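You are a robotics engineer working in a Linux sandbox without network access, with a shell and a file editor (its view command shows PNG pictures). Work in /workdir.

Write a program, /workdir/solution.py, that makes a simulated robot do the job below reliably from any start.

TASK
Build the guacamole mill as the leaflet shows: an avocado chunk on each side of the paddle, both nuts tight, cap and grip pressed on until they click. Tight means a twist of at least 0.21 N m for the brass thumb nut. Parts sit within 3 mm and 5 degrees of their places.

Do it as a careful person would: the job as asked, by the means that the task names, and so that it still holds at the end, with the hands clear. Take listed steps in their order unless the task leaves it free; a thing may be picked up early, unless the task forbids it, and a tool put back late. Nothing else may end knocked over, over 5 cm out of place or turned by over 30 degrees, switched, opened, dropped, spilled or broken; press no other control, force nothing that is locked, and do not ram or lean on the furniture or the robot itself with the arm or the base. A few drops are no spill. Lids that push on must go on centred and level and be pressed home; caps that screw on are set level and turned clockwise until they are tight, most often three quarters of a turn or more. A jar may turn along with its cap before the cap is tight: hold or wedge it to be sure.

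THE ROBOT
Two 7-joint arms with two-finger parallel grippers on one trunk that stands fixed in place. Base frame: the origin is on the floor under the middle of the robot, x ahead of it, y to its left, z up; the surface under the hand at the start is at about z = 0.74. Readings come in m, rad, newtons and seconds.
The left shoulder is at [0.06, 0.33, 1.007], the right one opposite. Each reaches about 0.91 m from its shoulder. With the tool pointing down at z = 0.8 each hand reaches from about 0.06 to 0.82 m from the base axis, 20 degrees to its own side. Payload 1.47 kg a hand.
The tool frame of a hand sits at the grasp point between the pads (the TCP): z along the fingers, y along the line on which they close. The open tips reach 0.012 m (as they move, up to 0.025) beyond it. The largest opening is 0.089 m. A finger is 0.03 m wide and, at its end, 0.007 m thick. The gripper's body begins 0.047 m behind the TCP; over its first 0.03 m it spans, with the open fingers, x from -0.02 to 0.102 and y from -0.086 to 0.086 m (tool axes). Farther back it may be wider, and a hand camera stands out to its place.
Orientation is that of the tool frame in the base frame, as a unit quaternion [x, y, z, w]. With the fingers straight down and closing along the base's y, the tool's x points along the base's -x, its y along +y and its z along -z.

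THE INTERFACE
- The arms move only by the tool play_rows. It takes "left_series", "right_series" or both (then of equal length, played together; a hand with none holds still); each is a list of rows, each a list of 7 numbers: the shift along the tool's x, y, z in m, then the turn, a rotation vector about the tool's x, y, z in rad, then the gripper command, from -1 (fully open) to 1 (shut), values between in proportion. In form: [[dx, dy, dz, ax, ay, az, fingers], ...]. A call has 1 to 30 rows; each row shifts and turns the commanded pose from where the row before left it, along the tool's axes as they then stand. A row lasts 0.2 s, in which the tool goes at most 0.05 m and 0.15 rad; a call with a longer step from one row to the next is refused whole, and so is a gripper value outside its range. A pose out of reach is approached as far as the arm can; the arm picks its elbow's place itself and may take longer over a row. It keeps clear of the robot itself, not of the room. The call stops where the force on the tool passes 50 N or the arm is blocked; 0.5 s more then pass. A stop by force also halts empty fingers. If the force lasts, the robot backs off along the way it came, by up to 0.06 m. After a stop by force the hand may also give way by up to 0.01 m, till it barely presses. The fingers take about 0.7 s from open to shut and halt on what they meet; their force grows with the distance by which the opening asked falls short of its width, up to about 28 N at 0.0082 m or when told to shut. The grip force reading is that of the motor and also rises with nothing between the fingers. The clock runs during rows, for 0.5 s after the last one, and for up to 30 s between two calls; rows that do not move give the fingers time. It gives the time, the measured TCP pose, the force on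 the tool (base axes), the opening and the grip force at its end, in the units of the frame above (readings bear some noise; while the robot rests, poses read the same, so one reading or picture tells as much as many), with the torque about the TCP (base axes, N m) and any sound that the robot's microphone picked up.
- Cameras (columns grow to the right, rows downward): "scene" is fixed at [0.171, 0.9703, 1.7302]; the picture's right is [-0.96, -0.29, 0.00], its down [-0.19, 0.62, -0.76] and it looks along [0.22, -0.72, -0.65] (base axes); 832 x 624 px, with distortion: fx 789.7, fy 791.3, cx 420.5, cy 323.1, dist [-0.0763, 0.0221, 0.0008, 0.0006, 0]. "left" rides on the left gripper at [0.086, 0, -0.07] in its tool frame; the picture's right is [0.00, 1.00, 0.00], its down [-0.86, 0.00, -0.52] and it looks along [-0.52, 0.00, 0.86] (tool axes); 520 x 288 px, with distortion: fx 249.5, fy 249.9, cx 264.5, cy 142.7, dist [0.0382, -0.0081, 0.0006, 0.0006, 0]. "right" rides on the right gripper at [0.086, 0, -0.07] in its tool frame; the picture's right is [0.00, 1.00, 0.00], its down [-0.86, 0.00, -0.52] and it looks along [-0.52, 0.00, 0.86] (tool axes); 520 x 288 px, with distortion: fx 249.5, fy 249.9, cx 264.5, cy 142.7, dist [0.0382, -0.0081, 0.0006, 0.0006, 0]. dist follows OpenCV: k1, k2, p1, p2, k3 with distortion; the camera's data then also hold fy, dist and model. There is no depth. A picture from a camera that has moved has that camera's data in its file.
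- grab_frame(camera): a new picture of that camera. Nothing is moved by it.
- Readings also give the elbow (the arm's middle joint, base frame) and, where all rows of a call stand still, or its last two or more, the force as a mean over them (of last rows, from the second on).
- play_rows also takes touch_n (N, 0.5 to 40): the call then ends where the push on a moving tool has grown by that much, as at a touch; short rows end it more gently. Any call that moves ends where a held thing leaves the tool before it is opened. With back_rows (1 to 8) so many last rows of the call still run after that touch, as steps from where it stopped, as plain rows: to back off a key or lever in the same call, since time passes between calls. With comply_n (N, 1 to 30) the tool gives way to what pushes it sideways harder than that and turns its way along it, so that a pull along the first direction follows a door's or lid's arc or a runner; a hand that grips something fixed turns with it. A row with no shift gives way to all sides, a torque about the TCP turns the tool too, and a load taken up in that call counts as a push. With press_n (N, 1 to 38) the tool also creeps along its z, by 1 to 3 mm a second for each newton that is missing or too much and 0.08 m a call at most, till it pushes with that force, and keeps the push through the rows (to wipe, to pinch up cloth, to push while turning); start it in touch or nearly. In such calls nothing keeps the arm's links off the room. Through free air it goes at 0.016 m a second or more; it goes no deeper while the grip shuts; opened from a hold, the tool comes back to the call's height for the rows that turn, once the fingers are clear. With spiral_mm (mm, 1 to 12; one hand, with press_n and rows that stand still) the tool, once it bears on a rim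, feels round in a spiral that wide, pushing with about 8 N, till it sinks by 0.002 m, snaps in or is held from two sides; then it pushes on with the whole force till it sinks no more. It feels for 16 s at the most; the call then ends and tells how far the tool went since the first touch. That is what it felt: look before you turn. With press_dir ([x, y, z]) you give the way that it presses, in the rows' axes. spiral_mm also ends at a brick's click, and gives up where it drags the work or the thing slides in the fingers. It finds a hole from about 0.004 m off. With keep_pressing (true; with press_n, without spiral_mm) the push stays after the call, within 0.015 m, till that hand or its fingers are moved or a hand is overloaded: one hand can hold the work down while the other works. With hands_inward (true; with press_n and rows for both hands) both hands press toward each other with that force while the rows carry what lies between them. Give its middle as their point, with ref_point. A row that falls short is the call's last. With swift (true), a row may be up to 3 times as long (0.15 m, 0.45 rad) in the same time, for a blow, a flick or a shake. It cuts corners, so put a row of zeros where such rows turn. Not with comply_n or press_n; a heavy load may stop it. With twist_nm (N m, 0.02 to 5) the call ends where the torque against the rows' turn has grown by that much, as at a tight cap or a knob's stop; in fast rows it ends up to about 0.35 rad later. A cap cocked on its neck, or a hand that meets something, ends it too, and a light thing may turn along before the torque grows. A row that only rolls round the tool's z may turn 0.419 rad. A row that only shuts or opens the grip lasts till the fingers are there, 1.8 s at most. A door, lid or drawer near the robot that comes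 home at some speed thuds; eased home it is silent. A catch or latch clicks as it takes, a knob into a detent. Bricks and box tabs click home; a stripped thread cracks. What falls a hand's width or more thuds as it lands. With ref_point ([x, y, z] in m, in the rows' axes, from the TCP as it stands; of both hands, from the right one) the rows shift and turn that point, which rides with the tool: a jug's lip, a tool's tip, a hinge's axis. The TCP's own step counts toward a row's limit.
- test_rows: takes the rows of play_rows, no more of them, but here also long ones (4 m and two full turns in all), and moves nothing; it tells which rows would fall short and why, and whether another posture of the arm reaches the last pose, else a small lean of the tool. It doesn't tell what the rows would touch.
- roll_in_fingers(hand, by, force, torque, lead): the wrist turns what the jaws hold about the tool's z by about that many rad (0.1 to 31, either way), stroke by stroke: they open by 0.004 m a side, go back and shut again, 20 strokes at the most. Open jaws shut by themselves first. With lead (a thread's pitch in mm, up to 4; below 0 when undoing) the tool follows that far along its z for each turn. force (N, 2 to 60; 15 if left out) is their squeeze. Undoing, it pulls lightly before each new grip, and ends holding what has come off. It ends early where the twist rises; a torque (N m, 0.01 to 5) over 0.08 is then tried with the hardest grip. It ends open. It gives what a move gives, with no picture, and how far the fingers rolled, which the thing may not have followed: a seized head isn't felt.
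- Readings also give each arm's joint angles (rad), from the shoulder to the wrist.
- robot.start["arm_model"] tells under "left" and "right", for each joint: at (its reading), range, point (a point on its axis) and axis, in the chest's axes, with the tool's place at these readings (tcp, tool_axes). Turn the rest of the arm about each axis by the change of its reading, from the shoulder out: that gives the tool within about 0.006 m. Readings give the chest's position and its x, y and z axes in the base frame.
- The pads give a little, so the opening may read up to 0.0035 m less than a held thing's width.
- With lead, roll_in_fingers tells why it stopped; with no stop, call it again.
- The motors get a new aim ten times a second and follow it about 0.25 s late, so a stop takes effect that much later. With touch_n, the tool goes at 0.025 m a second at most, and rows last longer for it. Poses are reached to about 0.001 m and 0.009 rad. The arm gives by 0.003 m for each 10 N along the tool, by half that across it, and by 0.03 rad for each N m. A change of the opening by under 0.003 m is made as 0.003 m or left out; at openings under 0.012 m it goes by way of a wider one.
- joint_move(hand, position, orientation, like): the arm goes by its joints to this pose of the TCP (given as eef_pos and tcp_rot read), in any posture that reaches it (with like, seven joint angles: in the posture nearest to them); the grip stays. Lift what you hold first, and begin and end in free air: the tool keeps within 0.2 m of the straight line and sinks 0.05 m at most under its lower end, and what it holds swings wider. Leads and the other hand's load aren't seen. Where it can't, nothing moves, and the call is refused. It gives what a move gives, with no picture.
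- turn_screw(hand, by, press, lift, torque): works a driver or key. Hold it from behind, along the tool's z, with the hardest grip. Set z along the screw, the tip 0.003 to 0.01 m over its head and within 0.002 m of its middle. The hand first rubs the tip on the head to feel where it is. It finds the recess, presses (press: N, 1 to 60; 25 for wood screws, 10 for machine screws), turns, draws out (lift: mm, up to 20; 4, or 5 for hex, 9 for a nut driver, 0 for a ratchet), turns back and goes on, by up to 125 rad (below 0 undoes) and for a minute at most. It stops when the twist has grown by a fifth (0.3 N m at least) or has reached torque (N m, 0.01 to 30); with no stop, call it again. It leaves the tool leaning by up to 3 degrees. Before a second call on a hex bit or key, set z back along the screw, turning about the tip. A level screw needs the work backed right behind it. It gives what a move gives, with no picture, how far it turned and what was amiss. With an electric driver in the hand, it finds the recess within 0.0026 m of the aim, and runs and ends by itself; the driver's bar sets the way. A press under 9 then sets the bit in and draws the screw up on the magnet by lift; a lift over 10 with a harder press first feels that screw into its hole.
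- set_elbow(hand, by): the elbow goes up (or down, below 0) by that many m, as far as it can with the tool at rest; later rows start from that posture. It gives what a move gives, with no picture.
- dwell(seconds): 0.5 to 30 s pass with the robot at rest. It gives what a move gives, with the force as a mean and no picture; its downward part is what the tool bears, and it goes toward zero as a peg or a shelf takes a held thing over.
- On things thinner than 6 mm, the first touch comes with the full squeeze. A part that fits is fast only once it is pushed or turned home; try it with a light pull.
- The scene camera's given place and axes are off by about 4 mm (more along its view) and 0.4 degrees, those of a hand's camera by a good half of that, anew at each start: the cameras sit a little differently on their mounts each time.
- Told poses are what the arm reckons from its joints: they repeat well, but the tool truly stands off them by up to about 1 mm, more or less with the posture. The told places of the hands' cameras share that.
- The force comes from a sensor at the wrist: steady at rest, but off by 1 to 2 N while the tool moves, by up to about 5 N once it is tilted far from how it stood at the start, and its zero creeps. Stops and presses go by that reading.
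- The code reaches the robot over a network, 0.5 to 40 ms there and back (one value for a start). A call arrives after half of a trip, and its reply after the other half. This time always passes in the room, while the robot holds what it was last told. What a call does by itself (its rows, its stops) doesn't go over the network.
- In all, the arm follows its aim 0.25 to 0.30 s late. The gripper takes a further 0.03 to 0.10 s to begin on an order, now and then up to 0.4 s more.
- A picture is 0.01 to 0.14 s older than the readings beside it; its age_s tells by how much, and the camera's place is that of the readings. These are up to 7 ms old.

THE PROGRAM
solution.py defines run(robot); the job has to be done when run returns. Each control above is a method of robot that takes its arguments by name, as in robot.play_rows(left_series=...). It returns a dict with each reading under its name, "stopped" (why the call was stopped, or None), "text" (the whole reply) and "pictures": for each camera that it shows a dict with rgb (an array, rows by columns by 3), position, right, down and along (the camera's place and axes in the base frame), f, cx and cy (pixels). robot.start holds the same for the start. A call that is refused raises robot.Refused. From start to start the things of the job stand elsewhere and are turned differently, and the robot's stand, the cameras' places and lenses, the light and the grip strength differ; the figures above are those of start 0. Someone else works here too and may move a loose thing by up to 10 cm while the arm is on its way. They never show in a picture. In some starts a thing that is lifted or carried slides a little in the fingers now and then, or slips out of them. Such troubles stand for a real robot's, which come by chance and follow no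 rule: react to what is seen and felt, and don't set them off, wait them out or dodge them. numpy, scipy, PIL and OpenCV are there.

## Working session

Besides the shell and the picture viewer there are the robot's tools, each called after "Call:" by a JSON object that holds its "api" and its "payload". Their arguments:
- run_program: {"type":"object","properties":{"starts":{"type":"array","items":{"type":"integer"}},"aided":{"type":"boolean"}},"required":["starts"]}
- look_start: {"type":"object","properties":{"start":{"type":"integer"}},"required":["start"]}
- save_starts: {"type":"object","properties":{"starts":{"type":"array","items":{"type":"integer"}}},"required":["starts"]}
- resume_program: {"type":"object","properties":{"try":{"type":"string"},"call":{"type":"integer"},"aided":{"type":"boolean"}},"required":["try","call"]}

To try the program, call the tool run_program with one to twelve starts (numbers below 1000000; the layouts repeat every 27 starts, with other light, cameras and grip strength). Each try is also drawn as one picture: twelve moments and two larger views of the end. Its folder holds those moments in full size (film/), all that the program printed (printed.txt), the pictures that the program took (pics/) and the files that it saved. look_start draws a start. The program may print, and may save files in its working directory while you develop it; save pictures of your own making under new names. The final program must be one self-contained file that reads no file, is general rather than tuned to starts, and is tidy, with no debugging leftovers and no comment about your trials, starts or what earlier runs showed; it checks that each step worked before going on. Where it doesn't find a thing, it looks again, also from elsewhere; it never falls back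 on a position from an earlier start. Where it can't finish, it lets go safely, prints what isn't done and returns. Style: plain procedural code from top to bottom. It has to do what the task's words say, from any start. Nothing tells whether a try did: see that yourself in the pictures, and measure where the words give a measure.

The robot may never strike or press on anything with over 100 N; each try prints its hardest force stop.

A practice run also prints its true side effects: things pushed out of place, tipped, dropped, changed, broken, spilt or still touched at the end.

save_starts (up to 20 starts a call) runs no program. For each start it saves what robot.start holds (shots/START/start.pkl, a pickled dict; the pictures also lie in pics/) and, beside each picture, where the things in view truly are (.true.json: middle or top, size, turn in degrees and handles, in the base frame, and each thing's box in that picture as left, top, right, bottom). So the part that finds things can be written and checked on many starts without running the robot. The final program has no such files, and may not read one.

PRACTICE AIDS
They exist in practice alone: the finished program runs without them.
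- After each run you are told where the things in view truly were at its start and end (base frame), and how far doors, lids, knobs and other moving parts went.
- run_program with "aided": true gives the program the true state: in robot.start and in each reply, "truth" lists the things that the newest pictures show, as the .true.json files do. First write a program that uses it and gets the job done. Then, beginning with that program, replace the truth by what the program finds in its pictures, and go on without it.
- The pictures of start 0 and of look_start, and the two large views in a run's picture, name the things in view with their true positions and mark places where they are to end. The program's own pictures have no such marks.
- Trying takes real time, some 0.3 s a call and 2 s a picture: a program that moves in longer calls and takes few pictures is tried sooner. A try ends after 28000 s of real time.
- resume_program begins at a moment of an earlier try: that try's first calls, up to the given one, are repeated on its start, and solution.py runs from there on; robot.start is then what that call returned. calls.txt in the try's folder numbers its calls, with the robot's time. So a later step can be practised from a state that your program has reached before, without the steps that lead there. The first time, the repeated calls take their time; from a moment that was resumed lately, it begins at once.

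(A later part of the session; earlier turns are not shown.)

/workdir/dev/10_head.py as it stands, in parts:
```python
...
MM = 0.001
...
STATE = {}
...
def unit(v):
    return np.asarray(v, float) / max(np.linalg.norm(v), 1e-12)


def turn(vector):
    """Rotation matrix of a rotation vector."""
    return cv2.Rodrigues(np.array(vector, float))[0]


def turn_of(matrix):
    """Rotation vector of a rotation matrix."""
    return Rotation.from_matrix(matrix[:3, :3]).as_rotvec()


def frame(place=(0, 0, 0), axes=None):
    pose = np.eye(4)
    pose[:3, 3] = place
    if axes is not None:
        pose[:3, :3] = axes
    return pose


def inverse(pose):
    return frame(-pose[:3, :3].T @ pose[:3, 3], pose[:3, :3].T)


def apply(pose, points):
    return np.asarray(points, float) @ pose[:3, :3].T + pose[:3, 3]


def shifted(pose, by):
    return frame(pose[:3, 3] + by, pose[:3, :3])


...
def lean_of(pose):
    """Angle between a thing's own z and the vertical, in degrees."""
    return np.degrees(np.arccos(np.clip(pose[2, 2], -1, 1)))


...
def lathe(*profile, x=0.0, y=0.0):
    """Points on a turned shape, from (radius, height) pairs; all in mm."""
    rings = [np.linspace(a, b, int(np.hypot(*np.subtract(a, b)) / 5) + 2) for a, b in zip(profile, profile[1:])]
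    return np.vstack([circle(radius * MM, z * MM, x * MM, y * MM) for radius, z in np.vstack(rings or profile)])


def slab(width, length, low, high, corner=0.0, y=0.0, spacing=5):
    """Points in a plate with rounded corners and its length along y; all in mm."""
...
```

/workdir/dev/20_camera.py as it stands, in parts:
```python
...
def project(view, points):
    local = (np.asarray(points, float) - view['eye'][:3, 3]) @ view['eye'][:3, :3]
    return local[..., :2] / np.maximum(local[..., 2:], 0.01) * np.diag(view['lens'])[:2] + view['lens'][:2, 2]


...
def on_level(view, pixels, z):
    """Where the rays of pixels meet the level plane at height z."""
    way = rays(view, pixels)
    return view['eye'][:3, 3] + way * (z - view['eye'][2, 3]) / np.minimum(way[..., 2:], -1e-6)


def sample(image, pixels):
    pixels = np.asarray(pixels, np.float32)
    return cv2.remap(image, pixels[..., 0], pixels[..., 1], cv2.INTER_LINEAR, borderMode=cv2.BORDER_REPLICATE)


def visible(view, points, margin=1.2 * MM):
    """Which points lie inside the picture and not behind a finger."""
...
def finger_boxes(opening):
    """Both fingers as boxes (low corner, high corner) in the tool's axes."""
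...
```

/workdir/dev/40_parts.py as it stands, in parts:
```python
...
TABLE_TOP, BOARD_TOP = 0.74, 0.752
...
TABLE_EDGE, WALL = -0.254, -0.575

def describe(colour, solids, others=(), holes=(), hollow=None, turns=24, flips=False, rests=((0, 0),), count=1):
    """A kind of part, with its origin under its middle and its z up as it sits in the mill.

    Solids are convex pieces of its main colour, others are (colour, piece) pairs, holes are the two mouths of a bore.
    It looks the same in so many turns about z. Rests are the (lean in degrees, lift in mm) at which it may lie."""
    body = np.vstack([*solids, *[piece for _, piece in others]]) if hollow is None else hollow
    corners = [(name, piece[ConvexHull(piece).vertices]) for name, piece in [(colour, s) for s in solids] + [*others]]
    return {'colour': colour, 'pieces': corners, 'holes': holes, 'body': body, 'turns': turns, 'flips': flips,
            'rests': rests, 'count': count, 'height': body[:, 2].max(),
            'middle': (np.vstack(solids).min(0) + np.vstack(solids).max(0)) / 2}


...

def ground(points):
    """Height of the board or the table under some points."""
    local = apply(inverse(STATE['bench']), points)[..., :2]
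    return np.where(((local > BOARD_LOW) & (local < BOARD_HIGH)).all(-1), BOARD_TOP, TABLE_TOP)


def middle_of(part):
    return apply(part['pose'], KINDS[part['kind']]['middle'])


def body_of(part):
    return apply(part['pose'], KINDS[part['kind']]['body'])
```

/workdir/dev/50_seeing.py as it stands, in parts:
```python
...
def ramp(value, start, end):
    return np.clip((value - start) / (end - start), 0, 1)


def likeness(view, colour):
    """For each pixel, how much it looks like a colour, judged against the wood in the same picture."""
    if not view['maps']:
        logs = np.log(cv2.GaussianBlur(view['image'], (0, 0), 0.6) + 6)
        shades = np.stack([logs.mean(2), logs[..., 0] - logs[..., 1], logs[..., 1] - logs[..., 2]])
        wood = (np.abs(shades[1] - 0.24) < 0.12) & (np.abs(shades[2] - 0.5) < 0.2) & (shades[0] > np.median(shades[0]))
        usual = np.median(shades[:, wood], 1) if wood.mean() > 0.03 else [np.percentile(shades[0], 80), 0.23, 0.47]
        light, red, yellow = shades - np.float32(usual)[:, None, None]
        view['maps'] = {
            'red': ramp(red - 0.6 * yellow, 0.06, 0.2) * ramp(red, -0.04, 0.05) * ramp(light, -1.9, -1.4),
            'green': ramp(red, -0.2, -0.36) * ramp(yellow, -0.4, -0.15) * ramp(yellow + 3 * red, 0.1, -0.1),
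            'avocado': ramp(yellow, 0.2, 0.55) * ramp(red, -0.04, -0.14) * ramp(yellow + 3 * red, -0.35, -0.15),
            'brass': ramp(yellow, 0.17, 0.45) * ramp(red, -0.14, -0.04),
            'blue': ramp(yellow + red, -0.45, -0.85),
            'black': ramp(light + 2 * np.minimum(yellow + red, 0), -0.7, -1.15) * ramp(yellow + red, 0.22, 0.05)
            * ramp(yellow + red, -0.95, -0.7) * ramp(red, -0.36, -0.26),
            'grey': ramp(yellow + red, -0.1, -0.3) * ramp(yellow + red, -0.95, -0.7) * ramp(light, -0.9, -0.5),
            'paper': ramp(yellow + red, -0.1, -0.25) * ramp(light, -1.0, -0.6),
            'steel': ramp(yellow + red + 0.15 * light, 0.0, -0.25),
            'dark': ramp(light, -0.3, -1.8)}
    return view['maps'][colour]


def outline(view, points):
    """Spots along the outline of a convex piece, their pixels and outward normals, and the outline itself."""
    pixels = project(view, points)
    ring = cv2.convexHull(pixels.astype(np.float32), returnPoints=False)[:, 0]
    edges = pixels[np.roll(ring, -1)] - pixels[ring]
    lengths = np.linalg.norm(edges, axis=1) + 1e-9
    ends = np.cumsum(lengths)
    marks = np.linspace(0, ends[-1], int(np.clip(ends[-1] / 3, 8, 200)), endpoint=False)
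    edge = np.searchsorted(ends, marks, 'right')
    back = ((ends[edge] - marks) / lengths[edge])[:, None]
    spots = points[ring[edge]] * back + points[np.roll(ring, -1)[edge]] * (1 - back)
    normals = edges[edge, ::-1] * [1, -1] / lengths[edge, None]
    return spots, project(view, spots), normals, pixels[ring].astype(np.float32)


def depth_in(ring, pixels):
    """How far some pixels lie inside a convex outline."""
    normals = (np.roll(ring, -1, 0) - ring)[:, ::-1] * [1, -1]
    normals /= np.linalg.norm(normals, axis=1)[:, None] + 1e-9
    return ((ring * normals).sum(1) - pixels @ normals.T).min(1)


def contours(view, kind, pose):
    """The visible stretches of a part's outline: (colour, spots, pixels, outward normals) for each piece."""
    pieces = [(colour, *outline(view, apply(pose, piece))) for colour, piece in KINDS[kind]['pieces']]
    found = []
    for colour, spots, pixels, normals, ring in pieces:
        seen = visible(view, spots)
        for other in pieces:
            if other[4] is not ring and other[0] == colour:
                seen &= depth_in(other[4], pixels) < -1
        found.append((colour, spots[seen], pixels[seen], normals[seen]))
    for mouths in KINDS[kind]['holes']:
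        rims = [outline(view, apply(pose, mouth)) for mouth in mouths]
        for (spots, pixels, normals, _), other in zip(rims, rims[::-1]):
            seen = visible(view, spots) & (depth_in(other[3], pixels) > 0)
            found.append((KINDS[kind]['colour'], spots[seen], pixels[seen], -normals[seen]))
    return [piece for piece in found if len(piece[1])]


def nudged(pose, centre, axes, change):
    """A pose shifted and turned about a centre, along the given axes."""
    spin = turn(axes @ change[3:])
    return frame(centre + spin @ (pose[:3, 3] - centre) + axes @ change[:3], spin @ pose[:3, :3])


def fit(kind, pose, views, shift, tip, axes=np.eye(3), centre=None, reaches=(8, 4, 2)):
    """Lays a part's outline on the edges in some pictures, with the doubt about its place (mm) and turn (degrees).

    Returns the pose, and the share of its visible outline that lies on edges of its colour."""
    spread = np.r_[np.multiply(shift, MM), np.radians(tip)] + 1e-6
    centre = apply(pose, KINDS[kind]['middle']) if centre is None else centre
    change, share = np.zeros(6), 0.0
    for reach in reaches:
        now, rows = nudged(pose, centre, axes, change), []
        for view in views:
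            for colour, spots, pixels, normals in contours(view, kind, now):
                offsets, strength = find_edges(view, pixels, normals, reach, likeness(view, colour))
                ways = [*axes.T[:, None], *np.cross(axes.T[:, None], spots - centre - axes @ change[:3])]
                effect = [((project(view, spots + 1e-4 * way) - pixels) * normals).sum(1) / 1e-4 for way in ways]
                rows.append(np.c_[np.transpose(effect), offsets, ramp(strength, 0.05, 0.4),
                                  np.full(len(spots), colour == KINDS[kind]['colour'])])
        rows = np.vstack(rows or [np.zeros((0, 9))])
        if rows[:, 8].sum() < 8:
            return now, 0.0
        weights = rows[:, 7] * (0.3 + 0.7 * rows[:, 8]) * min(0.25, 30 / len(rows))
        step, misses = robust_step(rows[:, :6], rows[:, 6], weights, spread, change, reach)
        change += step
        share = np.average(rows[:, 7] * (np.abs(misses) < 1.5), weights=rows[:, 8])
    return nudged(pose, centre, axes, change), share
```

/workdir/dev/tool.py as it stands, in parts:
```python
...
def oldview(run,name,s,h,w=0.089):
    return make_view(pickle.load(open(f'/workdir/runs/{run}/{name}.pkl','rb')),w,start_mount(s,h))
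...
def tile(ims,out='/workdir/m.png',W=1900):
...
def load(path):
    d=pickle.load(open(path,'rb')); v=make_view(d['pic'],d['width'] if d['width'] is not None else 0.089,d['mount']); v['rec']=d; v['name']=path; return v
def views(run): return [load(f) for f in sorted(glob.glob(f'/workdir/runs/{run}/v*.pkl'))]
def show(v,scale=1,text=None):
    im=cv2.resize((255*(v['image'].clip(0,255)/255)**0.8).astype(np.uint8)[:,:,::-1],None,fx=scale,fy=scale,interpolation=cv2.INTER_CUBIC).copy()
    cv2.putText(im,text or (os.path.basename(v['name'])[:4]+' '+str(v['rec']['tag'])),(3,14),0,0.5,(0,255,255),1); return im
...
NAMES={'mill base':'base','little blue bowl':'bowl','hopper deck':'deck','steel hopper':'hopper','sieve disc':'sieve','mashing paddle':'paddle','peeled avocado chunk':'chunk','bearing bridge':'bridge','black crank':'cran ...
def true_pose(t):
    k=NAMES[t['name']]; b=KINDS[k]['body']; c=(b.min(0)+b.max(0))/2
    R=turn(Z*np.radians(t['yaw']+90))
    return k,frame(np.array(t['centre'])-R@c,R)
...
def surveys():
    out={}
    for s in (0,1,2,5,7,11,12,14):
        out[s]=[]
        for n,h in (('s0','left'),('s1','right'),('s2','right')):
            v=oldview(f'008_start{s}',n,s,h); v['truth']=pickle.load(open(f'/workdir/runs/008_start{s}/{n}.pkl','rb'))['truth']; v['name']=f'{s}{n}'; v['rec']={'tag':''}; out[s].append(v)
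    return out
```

View /workdir/m.png

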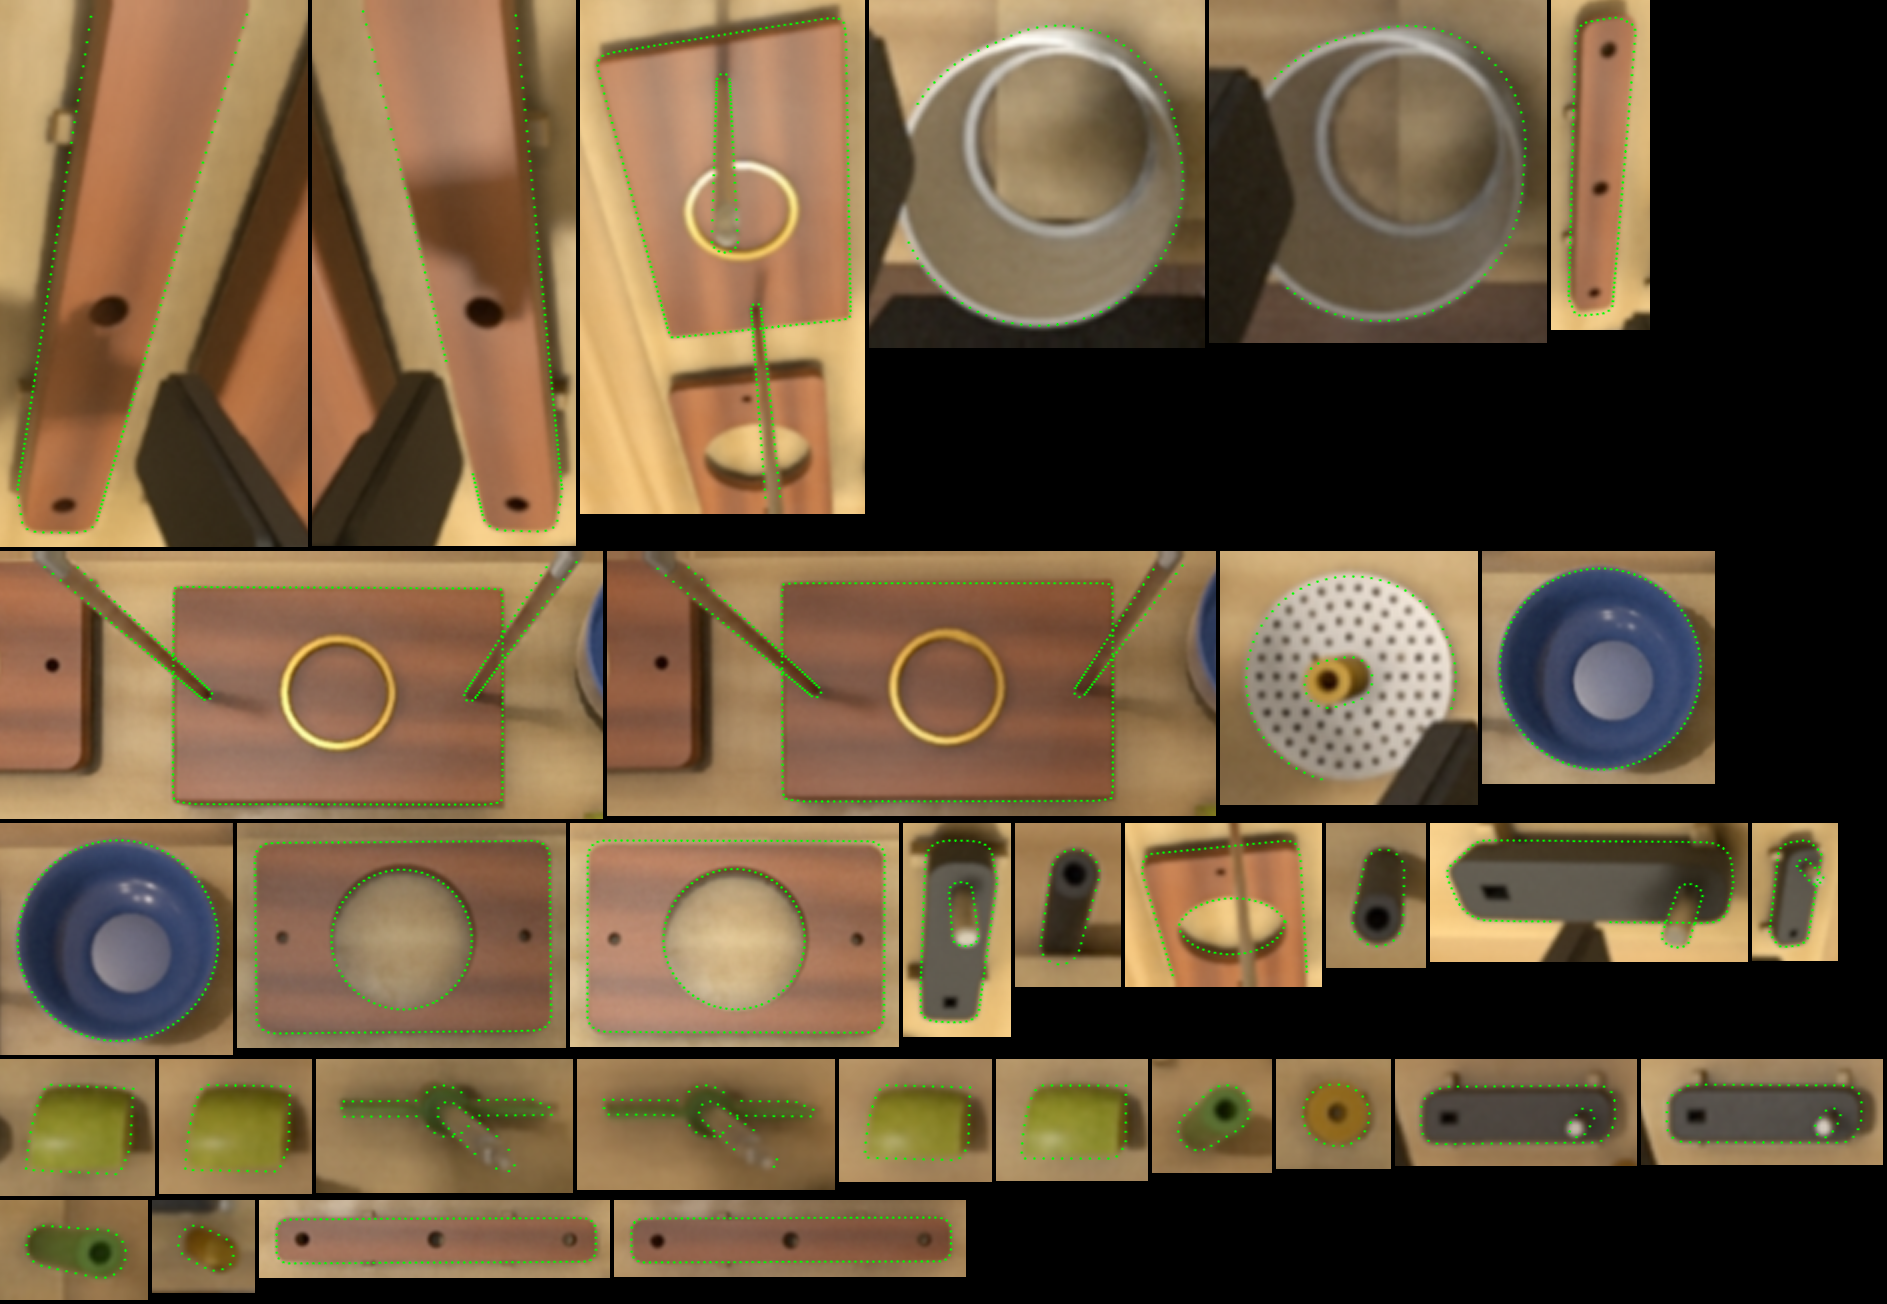

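```bash
cd /workdir; cat > /tmp/a.py <<'E'
exec(open('/workdir/dev/tool.py').read())
S=surveys(); V=sum(S.values(),[])
for r in ['010_start1','010_start12']:
    for v in views(r): v['truth']=v['rec']['truth']; V.append(v)
for v in views('009_start18')[1:2]*6: v['truth']=v['rec']['truth']; V.append(v)
g=np.stack(np.meshgrid(np.arange(-20,20.1,.5),np.arange(-26,26.1,.5),np.arange(0,34,.5),indexing='ij'),-1)*MM
ims=[]
for which in (0,1):
    acc=[]
    for v in V:
        ch=sorted([t for t in v['truth'] if 'chunk' in t['name']],key=lambda t:t['centre'][0])
        if len(ch)<2: continue
        k,P=true_pose(ch[which])
        if not visible(v,apply(P,CHUNK*1.2)).all(): continue
        m=np.maximum(likeness(v,'avocado'),likeness(v,'brass'))
        acc.append(sample(m,project(v,apply(P,g.reshape(81,-1,3)))).reshape(g.shape[:3]))
    a=np.mean(acc,0); print(len(acc)); a=np.percentile(acc,15,axis=0)
    for j in (12,22,37,52,67,82,92): ims.append(a[:,j,::-1].T)
    ims.append(a[:,:,10]); ims.append(a[16,:,::-1].T)
out=[]
for i in ims:
    i=cv2.cvtColor(cv2.resize((i*255).astype(np.uint8),None,fx=2.4,fy=2.4),cv2.COLOR_GRAY2BGR); i[::24,:]=(255,0,0); i[:,::24]=(255,0,0); out.append(i)
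v=oldview('006_start4','c_chunk',4,'right'); out.append(show(v,4,'x')[380:780,680:1420]); v=views('009_start18')[1]; out.append(show(v,4)[380:700,760:1400])
tile(out,W=1950)
E
python3 /tmp/a.py
```

```text
24
30
```

View /workdir/m.png

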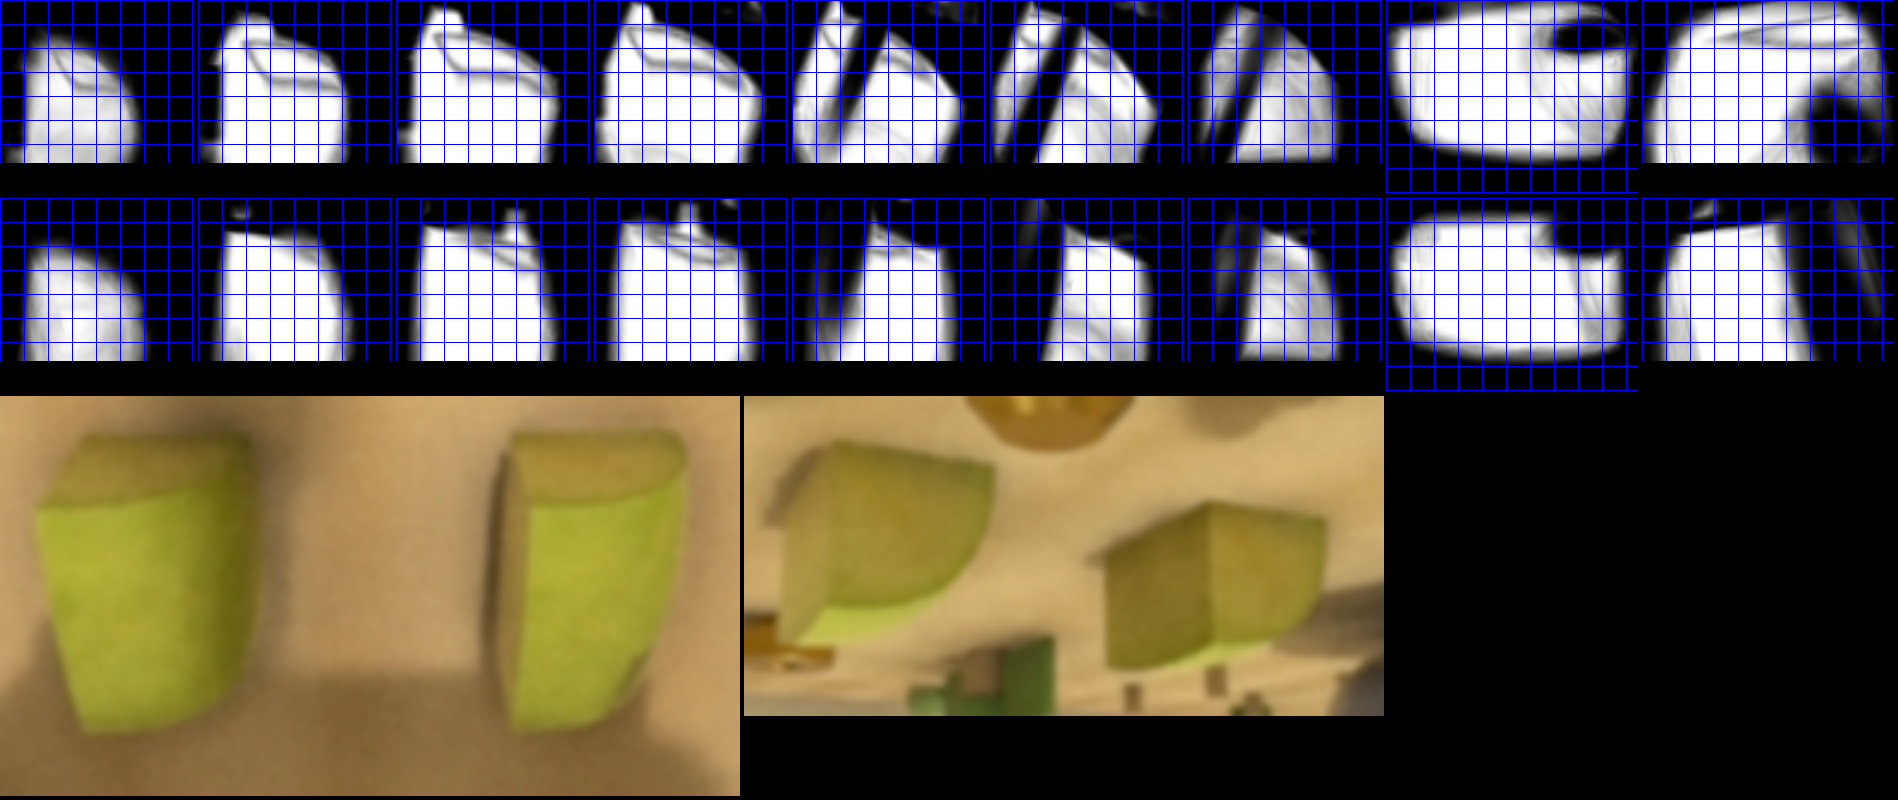

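```bash
cd /workdir; python3 - <<'E'
s=open('dev/40_parts.py').read()
a=s.index("def describe("); b=s.index("def ground(")
s=s[:a]+'''def corners(points):
    flat = np.ptp(points[:, 2]) == 0
    return points[ConvexHull(points[:, :2] if flat else points).vertices]


def edge(colour, points, inward=False, within=None):
    """An outline to be seen in pictures: a colour ends at a convex piece, or inward at a hole, within a rim."""
    return {'colour': colour, 'points': corners(points), 'inward': inward, 'within': within}


def describe(colour, solids, edges=None, body=None, turns=24, flips=False, rests=((0, 0),), count=1):
    """A kind of part, with its origin under its middle and its z up as it sits in the mill.

    Solids are the convex pieces of its main colour. It looks the same in so many turns about z.
    Rests are the (lean in degrees, lift in mm) at which it may be found."""
    body = np.vstack(solids) if body is None else np.vstack(body)
    return {'colour': colour, 'solids': [corners(solid) for solid in solids], 'body': body, 'turns': turns,
            'edges': edges or [edge(colour, solid) for solid in solids], 'flips': flips, 'rests': rests,
            'count': count, 'height': body[:, 2].max(),
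            'middle': (np.vstack(solids).min(0) + np.vstack(solids).max(0)) / 2}


def top_face(points):
    return points[points[:, 2] == points[:, 2].max()]


def spacer(colour, length):
    tube = lathe((10, 0), (10, length))
    return describe(colour, [tube], [edge(colour, tube), edge('dark', lathe((4.6, length)))],
                    flips=True, rests=LYING, count=2)


LYING, CRADLED = ((0, 0), (90, 0)), ((0, 9), (0, 0))
BASE, RODS = slab(150, 230, 0, 18, corner=3, spacing=9), [lathe((4, 18), (4, 199), y=y) for y in (-92, 92)]
LEAFLET = apply(frame(axes=turn(Y * 0.63)), slab(2, 420, 0, 325, spacing=12))
BOWL = lathe((30, 0), (30, 4), (37, 7), (48, 14), (55, 22), (60, 35), (62.5, 56))
DECK, DECK_HOLE = slab(144, 224, 0, 12, corner=12), lathe((55, 0), (55, 12))
HOPPER, HOPPER_RIM = lathe((53.5, 0), (53.5, 12), (61, 12), (61, 15), (57, 15), (64, 66)), lathe((61.5, 66))
SIEVE, SIEVE_HUB = lathe((50, 0), (50, 3), (0.1, 3)), lathe((11, 3), (11, 19))
BLADES = [slab(3, 94, 0.5, 27.5), lathe((11, 16), (11, 28))]
SHAFT = [lathe((5, 28), (5, 106)), lathe((4, 106), (4, 118)), lathe((2.4, 118), (2.4, 128))]
CHUNK = MM * np.array([[share * np.cos(a) - 14.5, y, share * np.sin(a)] for y in np.linspace(-21, 21, 8)
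                       for share in (0, 15, 29 * np.sqrt(1 - ((y - 7) / 50) ** 2)) for a in np.linspace(0, 1.57, 9)])
BRIDGE = slab(30, 220, 0, 14, corner=8, spacing=3)
CRANK, CRANK_PIN = slab(24, 88, 0, 12, corner=8, y=-32, spacing=3), lathe((4, 12), (4, 32), y=-64)
NUT = lathe((14.7, 0), (14.7, 14))
KINDS = {
    'base': describe('red', [BASE], [edge('lit red', top_face(BASE)), *[edge('steel', rod) for rod in RODS]],
                     [BASE, *RODS], turns=2),
    'leaflet': describe('paper', [LEAFLET], turns=1),
    'bowl': describe('blue', [BOWL], body=[BOWL, BOWL * [0.95, 0.95, 1]]),
    'deck': describe('red', [DECK], [edge('lit red', top_face(DECK)), edge('lit red', top_face(DECK_HOLE), True),
                                     *[edge('lit red', lathe((4.7, 12), y=y), True) for y in (-92, 92)]],
                     [DECK[np.hypot(DECK[:, 0], DECK[:, 1]) > 55 * MM], DECK_HOLE], turns=2, rests=CRADLED),
    'hopper': describe('steel', [HOPPER], [edge('steel', HOPPER), edge('light', HOPPER_RIM, True),
                                           edge('light', lathe((51, 3)), within=HOPPER_RIM),
                                           edge('steel', lathe((45, 3)), True, HOPPER_RIM)],
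                       [HOPPER, lathe((45, 3), (51, 3), (55, 15), (61.5, 66))]),
    'sieve': describe('grey', [SIEVE], [edge('grey', SIEVE), edge('brass', SIEVE_HUB), edge('dark', lathe((4.6, 19)))],
                      [SIEVE, SIEVE_HUB]),
    'paddle': describe('green', BLADES, [*[edge('green', p) for p in BLADES], *[edge('steel', p) for p in SHAFT]],
                       BLADES + SHAFT, turns=2),
    'bridge': describe('red', [BRIDGE], [edge('lit red', top_face(BRIDGE)), edge('lit red', lathe((5.5, 14)), True),
                                         *[edge('lit red', lathe((4.7, 14), y=y), True) for y in (-92, 92)]],
                       turns=2, rests=CRADLED),
    'crank': describe('black', [CRANK], [edge('black', CRANK), edge('lit black', top_face(CRANK)),
                                         edge('dark', top_face(slab(6.5, 8.5, 0, 12))), edge('light', CRANK_PIN)],
                      [CRANK, CRANK_PIN], turns=1, rests=CRADLED),
    'long spacer': spacer('black', 75),
    'short spacer': spacer('green', 60),
    'chunk': describe('avocado', [CHUNK], [edge('yellow', CHUNK)], turns=1, count=2),
    'nut': describe('brass', [NUT], [edge('brass', NUT), edge('dark', lathe((4.2, 14)))], flips=True,
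                    rests=((0, 0), (50, 0), (90, 0)), count=2),
    'grip': describe('green', [lathe((9.5, 0), (12, 8), (13, 18), (12.3, 27), (9, 33), (6, 35))], rests=LYING),
    'cap': describe('brass', [lathe((9.4, 0), (9.4, 13), (5.5, 18))], rests=LYING),
}


'''+s[b:]
open('dev/40_parts.py','w').write(s)
s=open('dev/50_seeing.py').read()
a=s.index("            'dark': ramp("); b=s.index("def outline(")
s=s[:a]+'''            'yellow': ramp(yellow, 0.17, 0.5), 'light': ramp(light, -1.0, 0.3), 'dark': ramp(light, -0.7, -2.4)}
        view['maps']['lit red'] = view['maps']['red'] * ramp(light, -1.4, -0.3)
        view['maps']['lit black'] = view['maps']['black'] * ramp(light, -1.8, -0.7)
    return view['maps'][colour]


'''+s[b:]
s=s.replace("* ramp(yellow + 3 * red, 0.1, -0.1)","* ramp(yellow + 3 * red, 0.05, -0.15)").replace("'green': ramp(red, -0.2, -0.36)","'green': ramp(red, -0.12, -0.3)").replace("ramp(yellow + 3 * red, -0.35, -0.15)","ramp(yellow + 3 * red, -0.55, -0.3)")
a=s.index("def contours("); b=s.index("def nudged(")
s=s[:a]+'''def contours(view, kind, pose):
    """The visible stretches of a part's edges: (colour, spots, pixels, normals away from the colour) for each."""
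    edges = KINDS[kind]['edges']
    lines = [outline(view, apply(pose, piece['points'])) for piece in edges]
    found = []
    for piece, (spots, pixels, normals, _) in zip(edges, lines):
        seen = visible(view, spots)
        if np.ptp(piece['points'][:, 2]) == 0:
            seen &= unit(view['eye'][:3, 3] - spots[0]) @ pose[:3, 2] > 0.3
        if piece['within'] is not None:
            seen &= depth_in(outline(view, apply(pose, piece['within']))[3], pixels) > 2
        for other, line in zip(edges, lines):
            if other is not piece and other['colour'] == piece['colour'] and np.ptp(other['points'][:, 2]) > 0:
                seen &= piece['inward'] | (depth_in(line[3], pixels) < -1)
        if seen.any():
            found.append((piece['colour'], spots[seen], pixels[seen], normals[seen] * (-1 if piece['inward'] else 1)))
    return found


'''+s[b:]
s=s.replace("np.full(len(spots), colour == KINDS[kind]['colour'])]","np.full(len(spots), colour != 'steel' or kind == 'hopper')]")
s+='''

def clear_pixels(view):
    """The pixels that look at the table top and not at a finger."""
    if 'clear' not in view:
        height, width = view['image'].shape[:2]
        mask = np.zeros((height, width), np.uint8)
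        mask[4:-4, 4:-4] = 1
        if 'bench' in STATE:
            spots = on_level(view, np.stack(np.meshgrid(np.arange(width), np.arange(height)), -1), TABLE_TOP)
            local = apply(inverse(STATE['bench']), spots)
            mask &= (local[..., 0] > TABLE_EDGE + 3 * MM) & (local[..., 1] > WALL + 10 * MM)
        for low, high in finger_boxes(view['opening']):
            box = np.stack(np.meshgrid(*np.transpose([low - 1.5 * MM, high + 1.5 * MM])), -1).reshape(-1, 3)
            cv2.fillConvexPoly(mask, cv2.convexHull(project(view, apply(view['tool'], box)).astype(np.int32)), 0)
        view['clear'] = mask.astype(np.float32)
    return view['clear']


def cover(kind, pose, views):
    """How well a part's shape covers a patch of its colour and no more, from 0 to 1."""
    scores, weights = [0.0], [0.1]
    for view in views:
        rings = [cv2.convexHull(project(view, apply(pose, solid)).astype(np.float32))[:, 0]
                 for solid in KINDS[kind]['solids']]
        low = np.maximum(np.vstack(rings).min(0) - 8, 0).astype(int)
        high = np.maximum(np.vstack(rings).max(0) + 9, 0).astype(int)
        window = np.s_[low[1]:high[1], low[0]:high[0]]
        clear, like = clear_pixels(view)[window], likeness(view, KINDS[kind]['colour'])[window]
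        if not clear.any():
            continue
        shape = np.zeros(clear.shape, np.uint8)
        for ring in rings:
            cv2.fillConvexPoly(shape, ((ring - low) * 16).astype(np.int32), 1, shift=4)
        for piece in KINDS[kind]['edges']:
            if piece['inward'] and (kind == 'deck' or piece['within'] is not None):
                hole = cv2.convexHull(project(view, apply(pose, piece['points'])).astype(np.float32))[:, 0]
                cv2.fillConvexPoly(shape, ((hole - low) * 16).astype(np.int32), 0, shift=4)
        inside = shape * clear
        beside = (cv2.dilate(shape, np.ones((13, 13))) - cv2.dilate(shape, np.ones((3, 3)))) * clear
        scores.append((like * inside).sum() / (inside.sum() + 1) - 1.5 * (like * beside).sum() / (beside.sum() + 1))
        weights.append(min(1, inside.sum() / (sum(map(cv2.contourArea, rings)) + 1)) ** 2)
    return np.average(scores, weights=weights)


def resting(kind, middle, heading, lean, lift):
    """The pose of a part that rests on the bench with its middle over a spot."""
    axes = turn(Z * heading) @ turn(Y * np.radians(lean))
    pose = frame(middle - axes @ KINDS[kind]['middle'], axes)
    points = apply(pose, KINDS[kind]['body'])
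    return shifted(pose, Z * (ground(middle) + lift * MM - points[:, 2].min()))


def mosaic(views, colour, z):
    """A colour's likeness on a level plane, as the mean over some pictures, and the spots of its cells."""
    spots = np.stack(np.meshgrid(np.arange(0.12, 0.92, 0.002), np.arange(-0.76, 0.6, 0.002), [z]), -1)[:, :, 0]
    total, weight = 0, 1e-3
    for view in views:
        pixels = project(view, spots)
        clear = sample(clear_pixels(view), pixels)
        total, weight = total + clear * sample(likeness(view, colour), pixels), weight + clear
    return np.float32(total / weight), spots


def seeds(kind, views, lean, lift):
    """Spots and headings at which a kind of part may rest."""
    height = resting(kind, STATE['bench'][:3, 3], 0, lean, lift) @ [*KINDS[kind]['middle'], 1]
    if kind == 'hopper':
        like, spots = mosaic(views, 'steel', BOARD_TOP + 0.045)
        away = np.hypot(*np.mgrid[-40:41, -40:41]) * 0.002
        wall, beside = np.abs(away - 0.056) < 0.007, np.abs(away - 0.073) < 0.005
        like = cv2.filter2D(like, -1, wall / wall.sum() - beside / beside.sum(), borderType=cv2.BORDER_CONSTANT)
        return [(spot, 0.0) for spot in spots[(like == cv2.dilate(like, np.ones((31, 31)))) & (like > 0.12)]]
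    like, spots = mosaic(views, 'brass' if kind == 'sieve' else KINDS[kind]['colour'], height[2] + 0.009 * (kind == 'sieve'))
    size = np.ptp(np.vstack(KINDS[kind]['solids']), axis=0).max()
    found = []
    for patch in cv2.findContours(np.uint8(like > 0.55), cv2.RETR_LIST, cv2.CHAIN_APPROX_NONE)[0]:
        (column, row), sides, angle = cv2.minAreaRect(patch)
        if (0.1 if KINDS[kind]['turns'] > 2 and kind != 'bowl' else 0.5) < max(sides) * 0.002 / size < 1.8:
            found.append((spots[0, 0] + 0.002 * np.array([column, row, 0]), np.radians(angle)))
    return found


def settle(kind, pose, views, shift=10, reaches=(8, 4, 2)):
    """Fits a part that rests on the bench; returns its pose and how well it shows."""
    heading = turn(Z * np.arctan2(pose[1, 2], pose[0, 2]))
    tips = (1, 15, 15) if 20 < lean_of(pose) < 80 else (0.2, 3, 15) if lean_of(pose) > 20 else (0.1, 0.1, 10)
    pose, share = fit(kind, pose, views, (shift, shift, 0.3 + 3 * (tips[1] > 5)), tips, heading, reaches=reaches)
    under = ground(apply(pose, KINDS[kind]['body']))
    if under.min() < under.max() and len(views) > 1:
        tipped, better = fit(kind, pose, views, (4, 4, 4), (10, 10, 10), reaches=(6, 4, 3, 2))
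        if better > share + 0.05 and np.linalg.norm(turn_of(tipped @ inverse(pose))) > 0.08:
            pose, share = tipped, better
    return pose, (share + cover(kind, pose, views)) / 2


def sightings(kind, views):
    """Where a kind of part seems to be in some pictures, as (score, kind, pose)."""
    found = []
    for lean, lift in KINDS[kind]['rests']:
        count = 8 if lean else 1 if KINDS[kind]['turns'] > 2 else 4
        for spot, angle in seeds(kind, views, lean, lift):
            poses = [resting(kind, spot, angle + 2 * np.pi * k / count, lean, lift) for k in range(count)]
            scores = [cover(kind, pose, views) for pose in poses]
            for index in np.argsort(scores)[-2:]:
                if scores[index] > 0.1:
                    pose, score = settle(kind, poses[index], views)
                    found.append((score, kind, pose))
    return found


def sort_out(found, known):
    """The best sightings that neither overlap a known part nor outnumber their kind, as new parts."""
    parts = list(known)
    for score, kind, pose in sorted(found, key=lambda sighting: -sighting[0]):
        part = {'kind': kind, 'pose': pose, 'score': score, 'placed': False}
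        clash = any(np.linalg.norm(body_of(other) - middle_of(part), axis=1).min() < 9 * MM
                    or np.linalg.norm(middle_of(other) - middle_of(part)) < 18 * MM for other in parts)
        if score > 0.3 and not clash and sum(other['kind'] == kind for other in parts) < KINDS[kind]['count']:
            parts.append(part)
    return parts[len(known):]
'''
open('dev/50_seeing.py','w').write(s)
E
cat >> dev/tool.py <<'E'
sys.path.insert(0,'/workdir')
def alltruth(s,V=()):
    T={}
    for f in glob.glob(f'/workdir/shots/{s%27}/pics/*.true.json'):
        for t in json.load(open(f))['things']: T[t['name'],tuple(np.round(t['centre'],2))]=t
    for v in V:
        for t in v.get('truth') or []: T[t['name'],tuple(np.round(t['centre'],2))]=t
    return [t for t in T.values() if t['name'] in NAMES]
def compare(parts,T):
    o=''; used=set()
    for p in parts:
        b=KINDS[p['kind']]['body']; c=apply(p['pose'],(b.min(0)+b.max(0))/2)
        C=[t for t in T if NAMES[t['name']]==p['kind']]
        if not C: o+=' ?%s(%.2f,%s,L%d)'%(p['kind'],p['score'],np.round(c,3),lean_of(p['pose'])); continue
        t=min(C,key=lambda t:np.linalg.norm(c-t['centre'])); e=(c-t['centre'])*1000; used.add(id(t))
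        dl=min(lean_of(p['pose']),180-lean_of(p['pose']))-min(t['tilt'],180-t['tilt'])
        if np.abs(e).max()>3.5 or abs(dl)>6 or p['score']<0.5: o+=' %s(%.2f e%s L%d/%d)'%(p['kind'],p['score'],np.round(e).astype(int),lean_of(p['pose']),t['tilt'])
    for k in KINDS:
        n=sum(p['kind']==k for p in parts)
        if n<KINDS[k]['count'] and k!='leaflet': o+=' MISSING '+k
    return o
E
cat > /tmp/a.py <<'E'
exec(open('/workdir/dev/tool.py').read())
import time
for s,V in surveys().items():
    T=alltruth(s,V); STATE['bench']=true_pose([t for t in T if t['name']=='mill base'][0])[1]
    t0=time.time(); F=[f for k in KINDS if k!='leaflet' for f in sightings(k,V)]; P=sort_out(F,[])
    print(s,len(F),'%.1fs'%(time.time()-t0),compare(P,T))
E
python3 /tmp/a.py
```

```text
0 133 2.2s  ?grip(0.82,[ 0.433 -0.203  0.765],L89) cap(0.82 e[ 0 -2  0] L89/0) long spacer(0.64 e[-26   2  29] L0/90) nut(0.62 e[2 0 3] L92/50) MISSING hopper MISSING sieve
1 142 2.2s  ?grip(0.88,[ 0.364 -0.164  0.765],L90) ?cap(0.86,[ 0.344 -0.034  0.766],L0) paddle(0.46 e[0 6 0] L0/0) nut(0.45 e[ 4 14 15] L61/52) MISSING hopper MISSING long spacer
2 137 2.1s  cap(0.66 e[0 0 0] L90/0) long spacer(0.64 e[-15  -2   1] L90/90) short spacer(0.61 e[-7  3  0] L0/0) MISSING hopper
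5 168 2.5s  ?grip(0.88,[ 0.298 -0.188  0.765],L89) ?cap(0.72,[ 0.216 -0.095  0.749],L0) paddle(0.49 e[2 6 0] L0/0) short spacer(0.46 e[-2  2  0] L0/0) nut(0.37 e[153  21  -3] L68/0) MISSING hopper
7 142 2.2s  ?cap(0.87,[ 0.401 -0.236  0.761],L0) ?grip(0.82,[ 0.431 -0.085  0.765],L91) nut(0.74 e[0 0 3] L41/25) paddle(0.49 e[1 3 0] L0/0) MISSING hopper
11 140 2.3s  nut(0.91 e[0 3 7] L103/0) ?cap(0.90,[ 0.288 -0.089  0.761],L0) ?grip(0.88,[ 0.29  -0.186  0.765],L89) short spacer(0.86 e[  4  -6 -12] L0/0) paddle(0.51 e[0 6 0] L0/0) MISSING hopper
12 182 2.4s  nut(0.66 e[4 7 9] L46/0) paddle(0.58 e[0 6 0] L0/0) long spacer(0.38 e[ 44 543 -39] L89/0) MISSING hopper
14 142 2.3s  ?grip(0.82,[ 0.328 -0.162  0.765],L90) ?cap(0.78,[ 0.327 -0.095  0.761],L0) nut(0.74 e[-1  1 -1] L40/0) nut(0.66 e[-1  4  1] L89/90) paddle(0.54 e[0 8 0] L0/0) short spacer(0.53 e[ 10 -14 -20] L90/0) MISSING hopper
```

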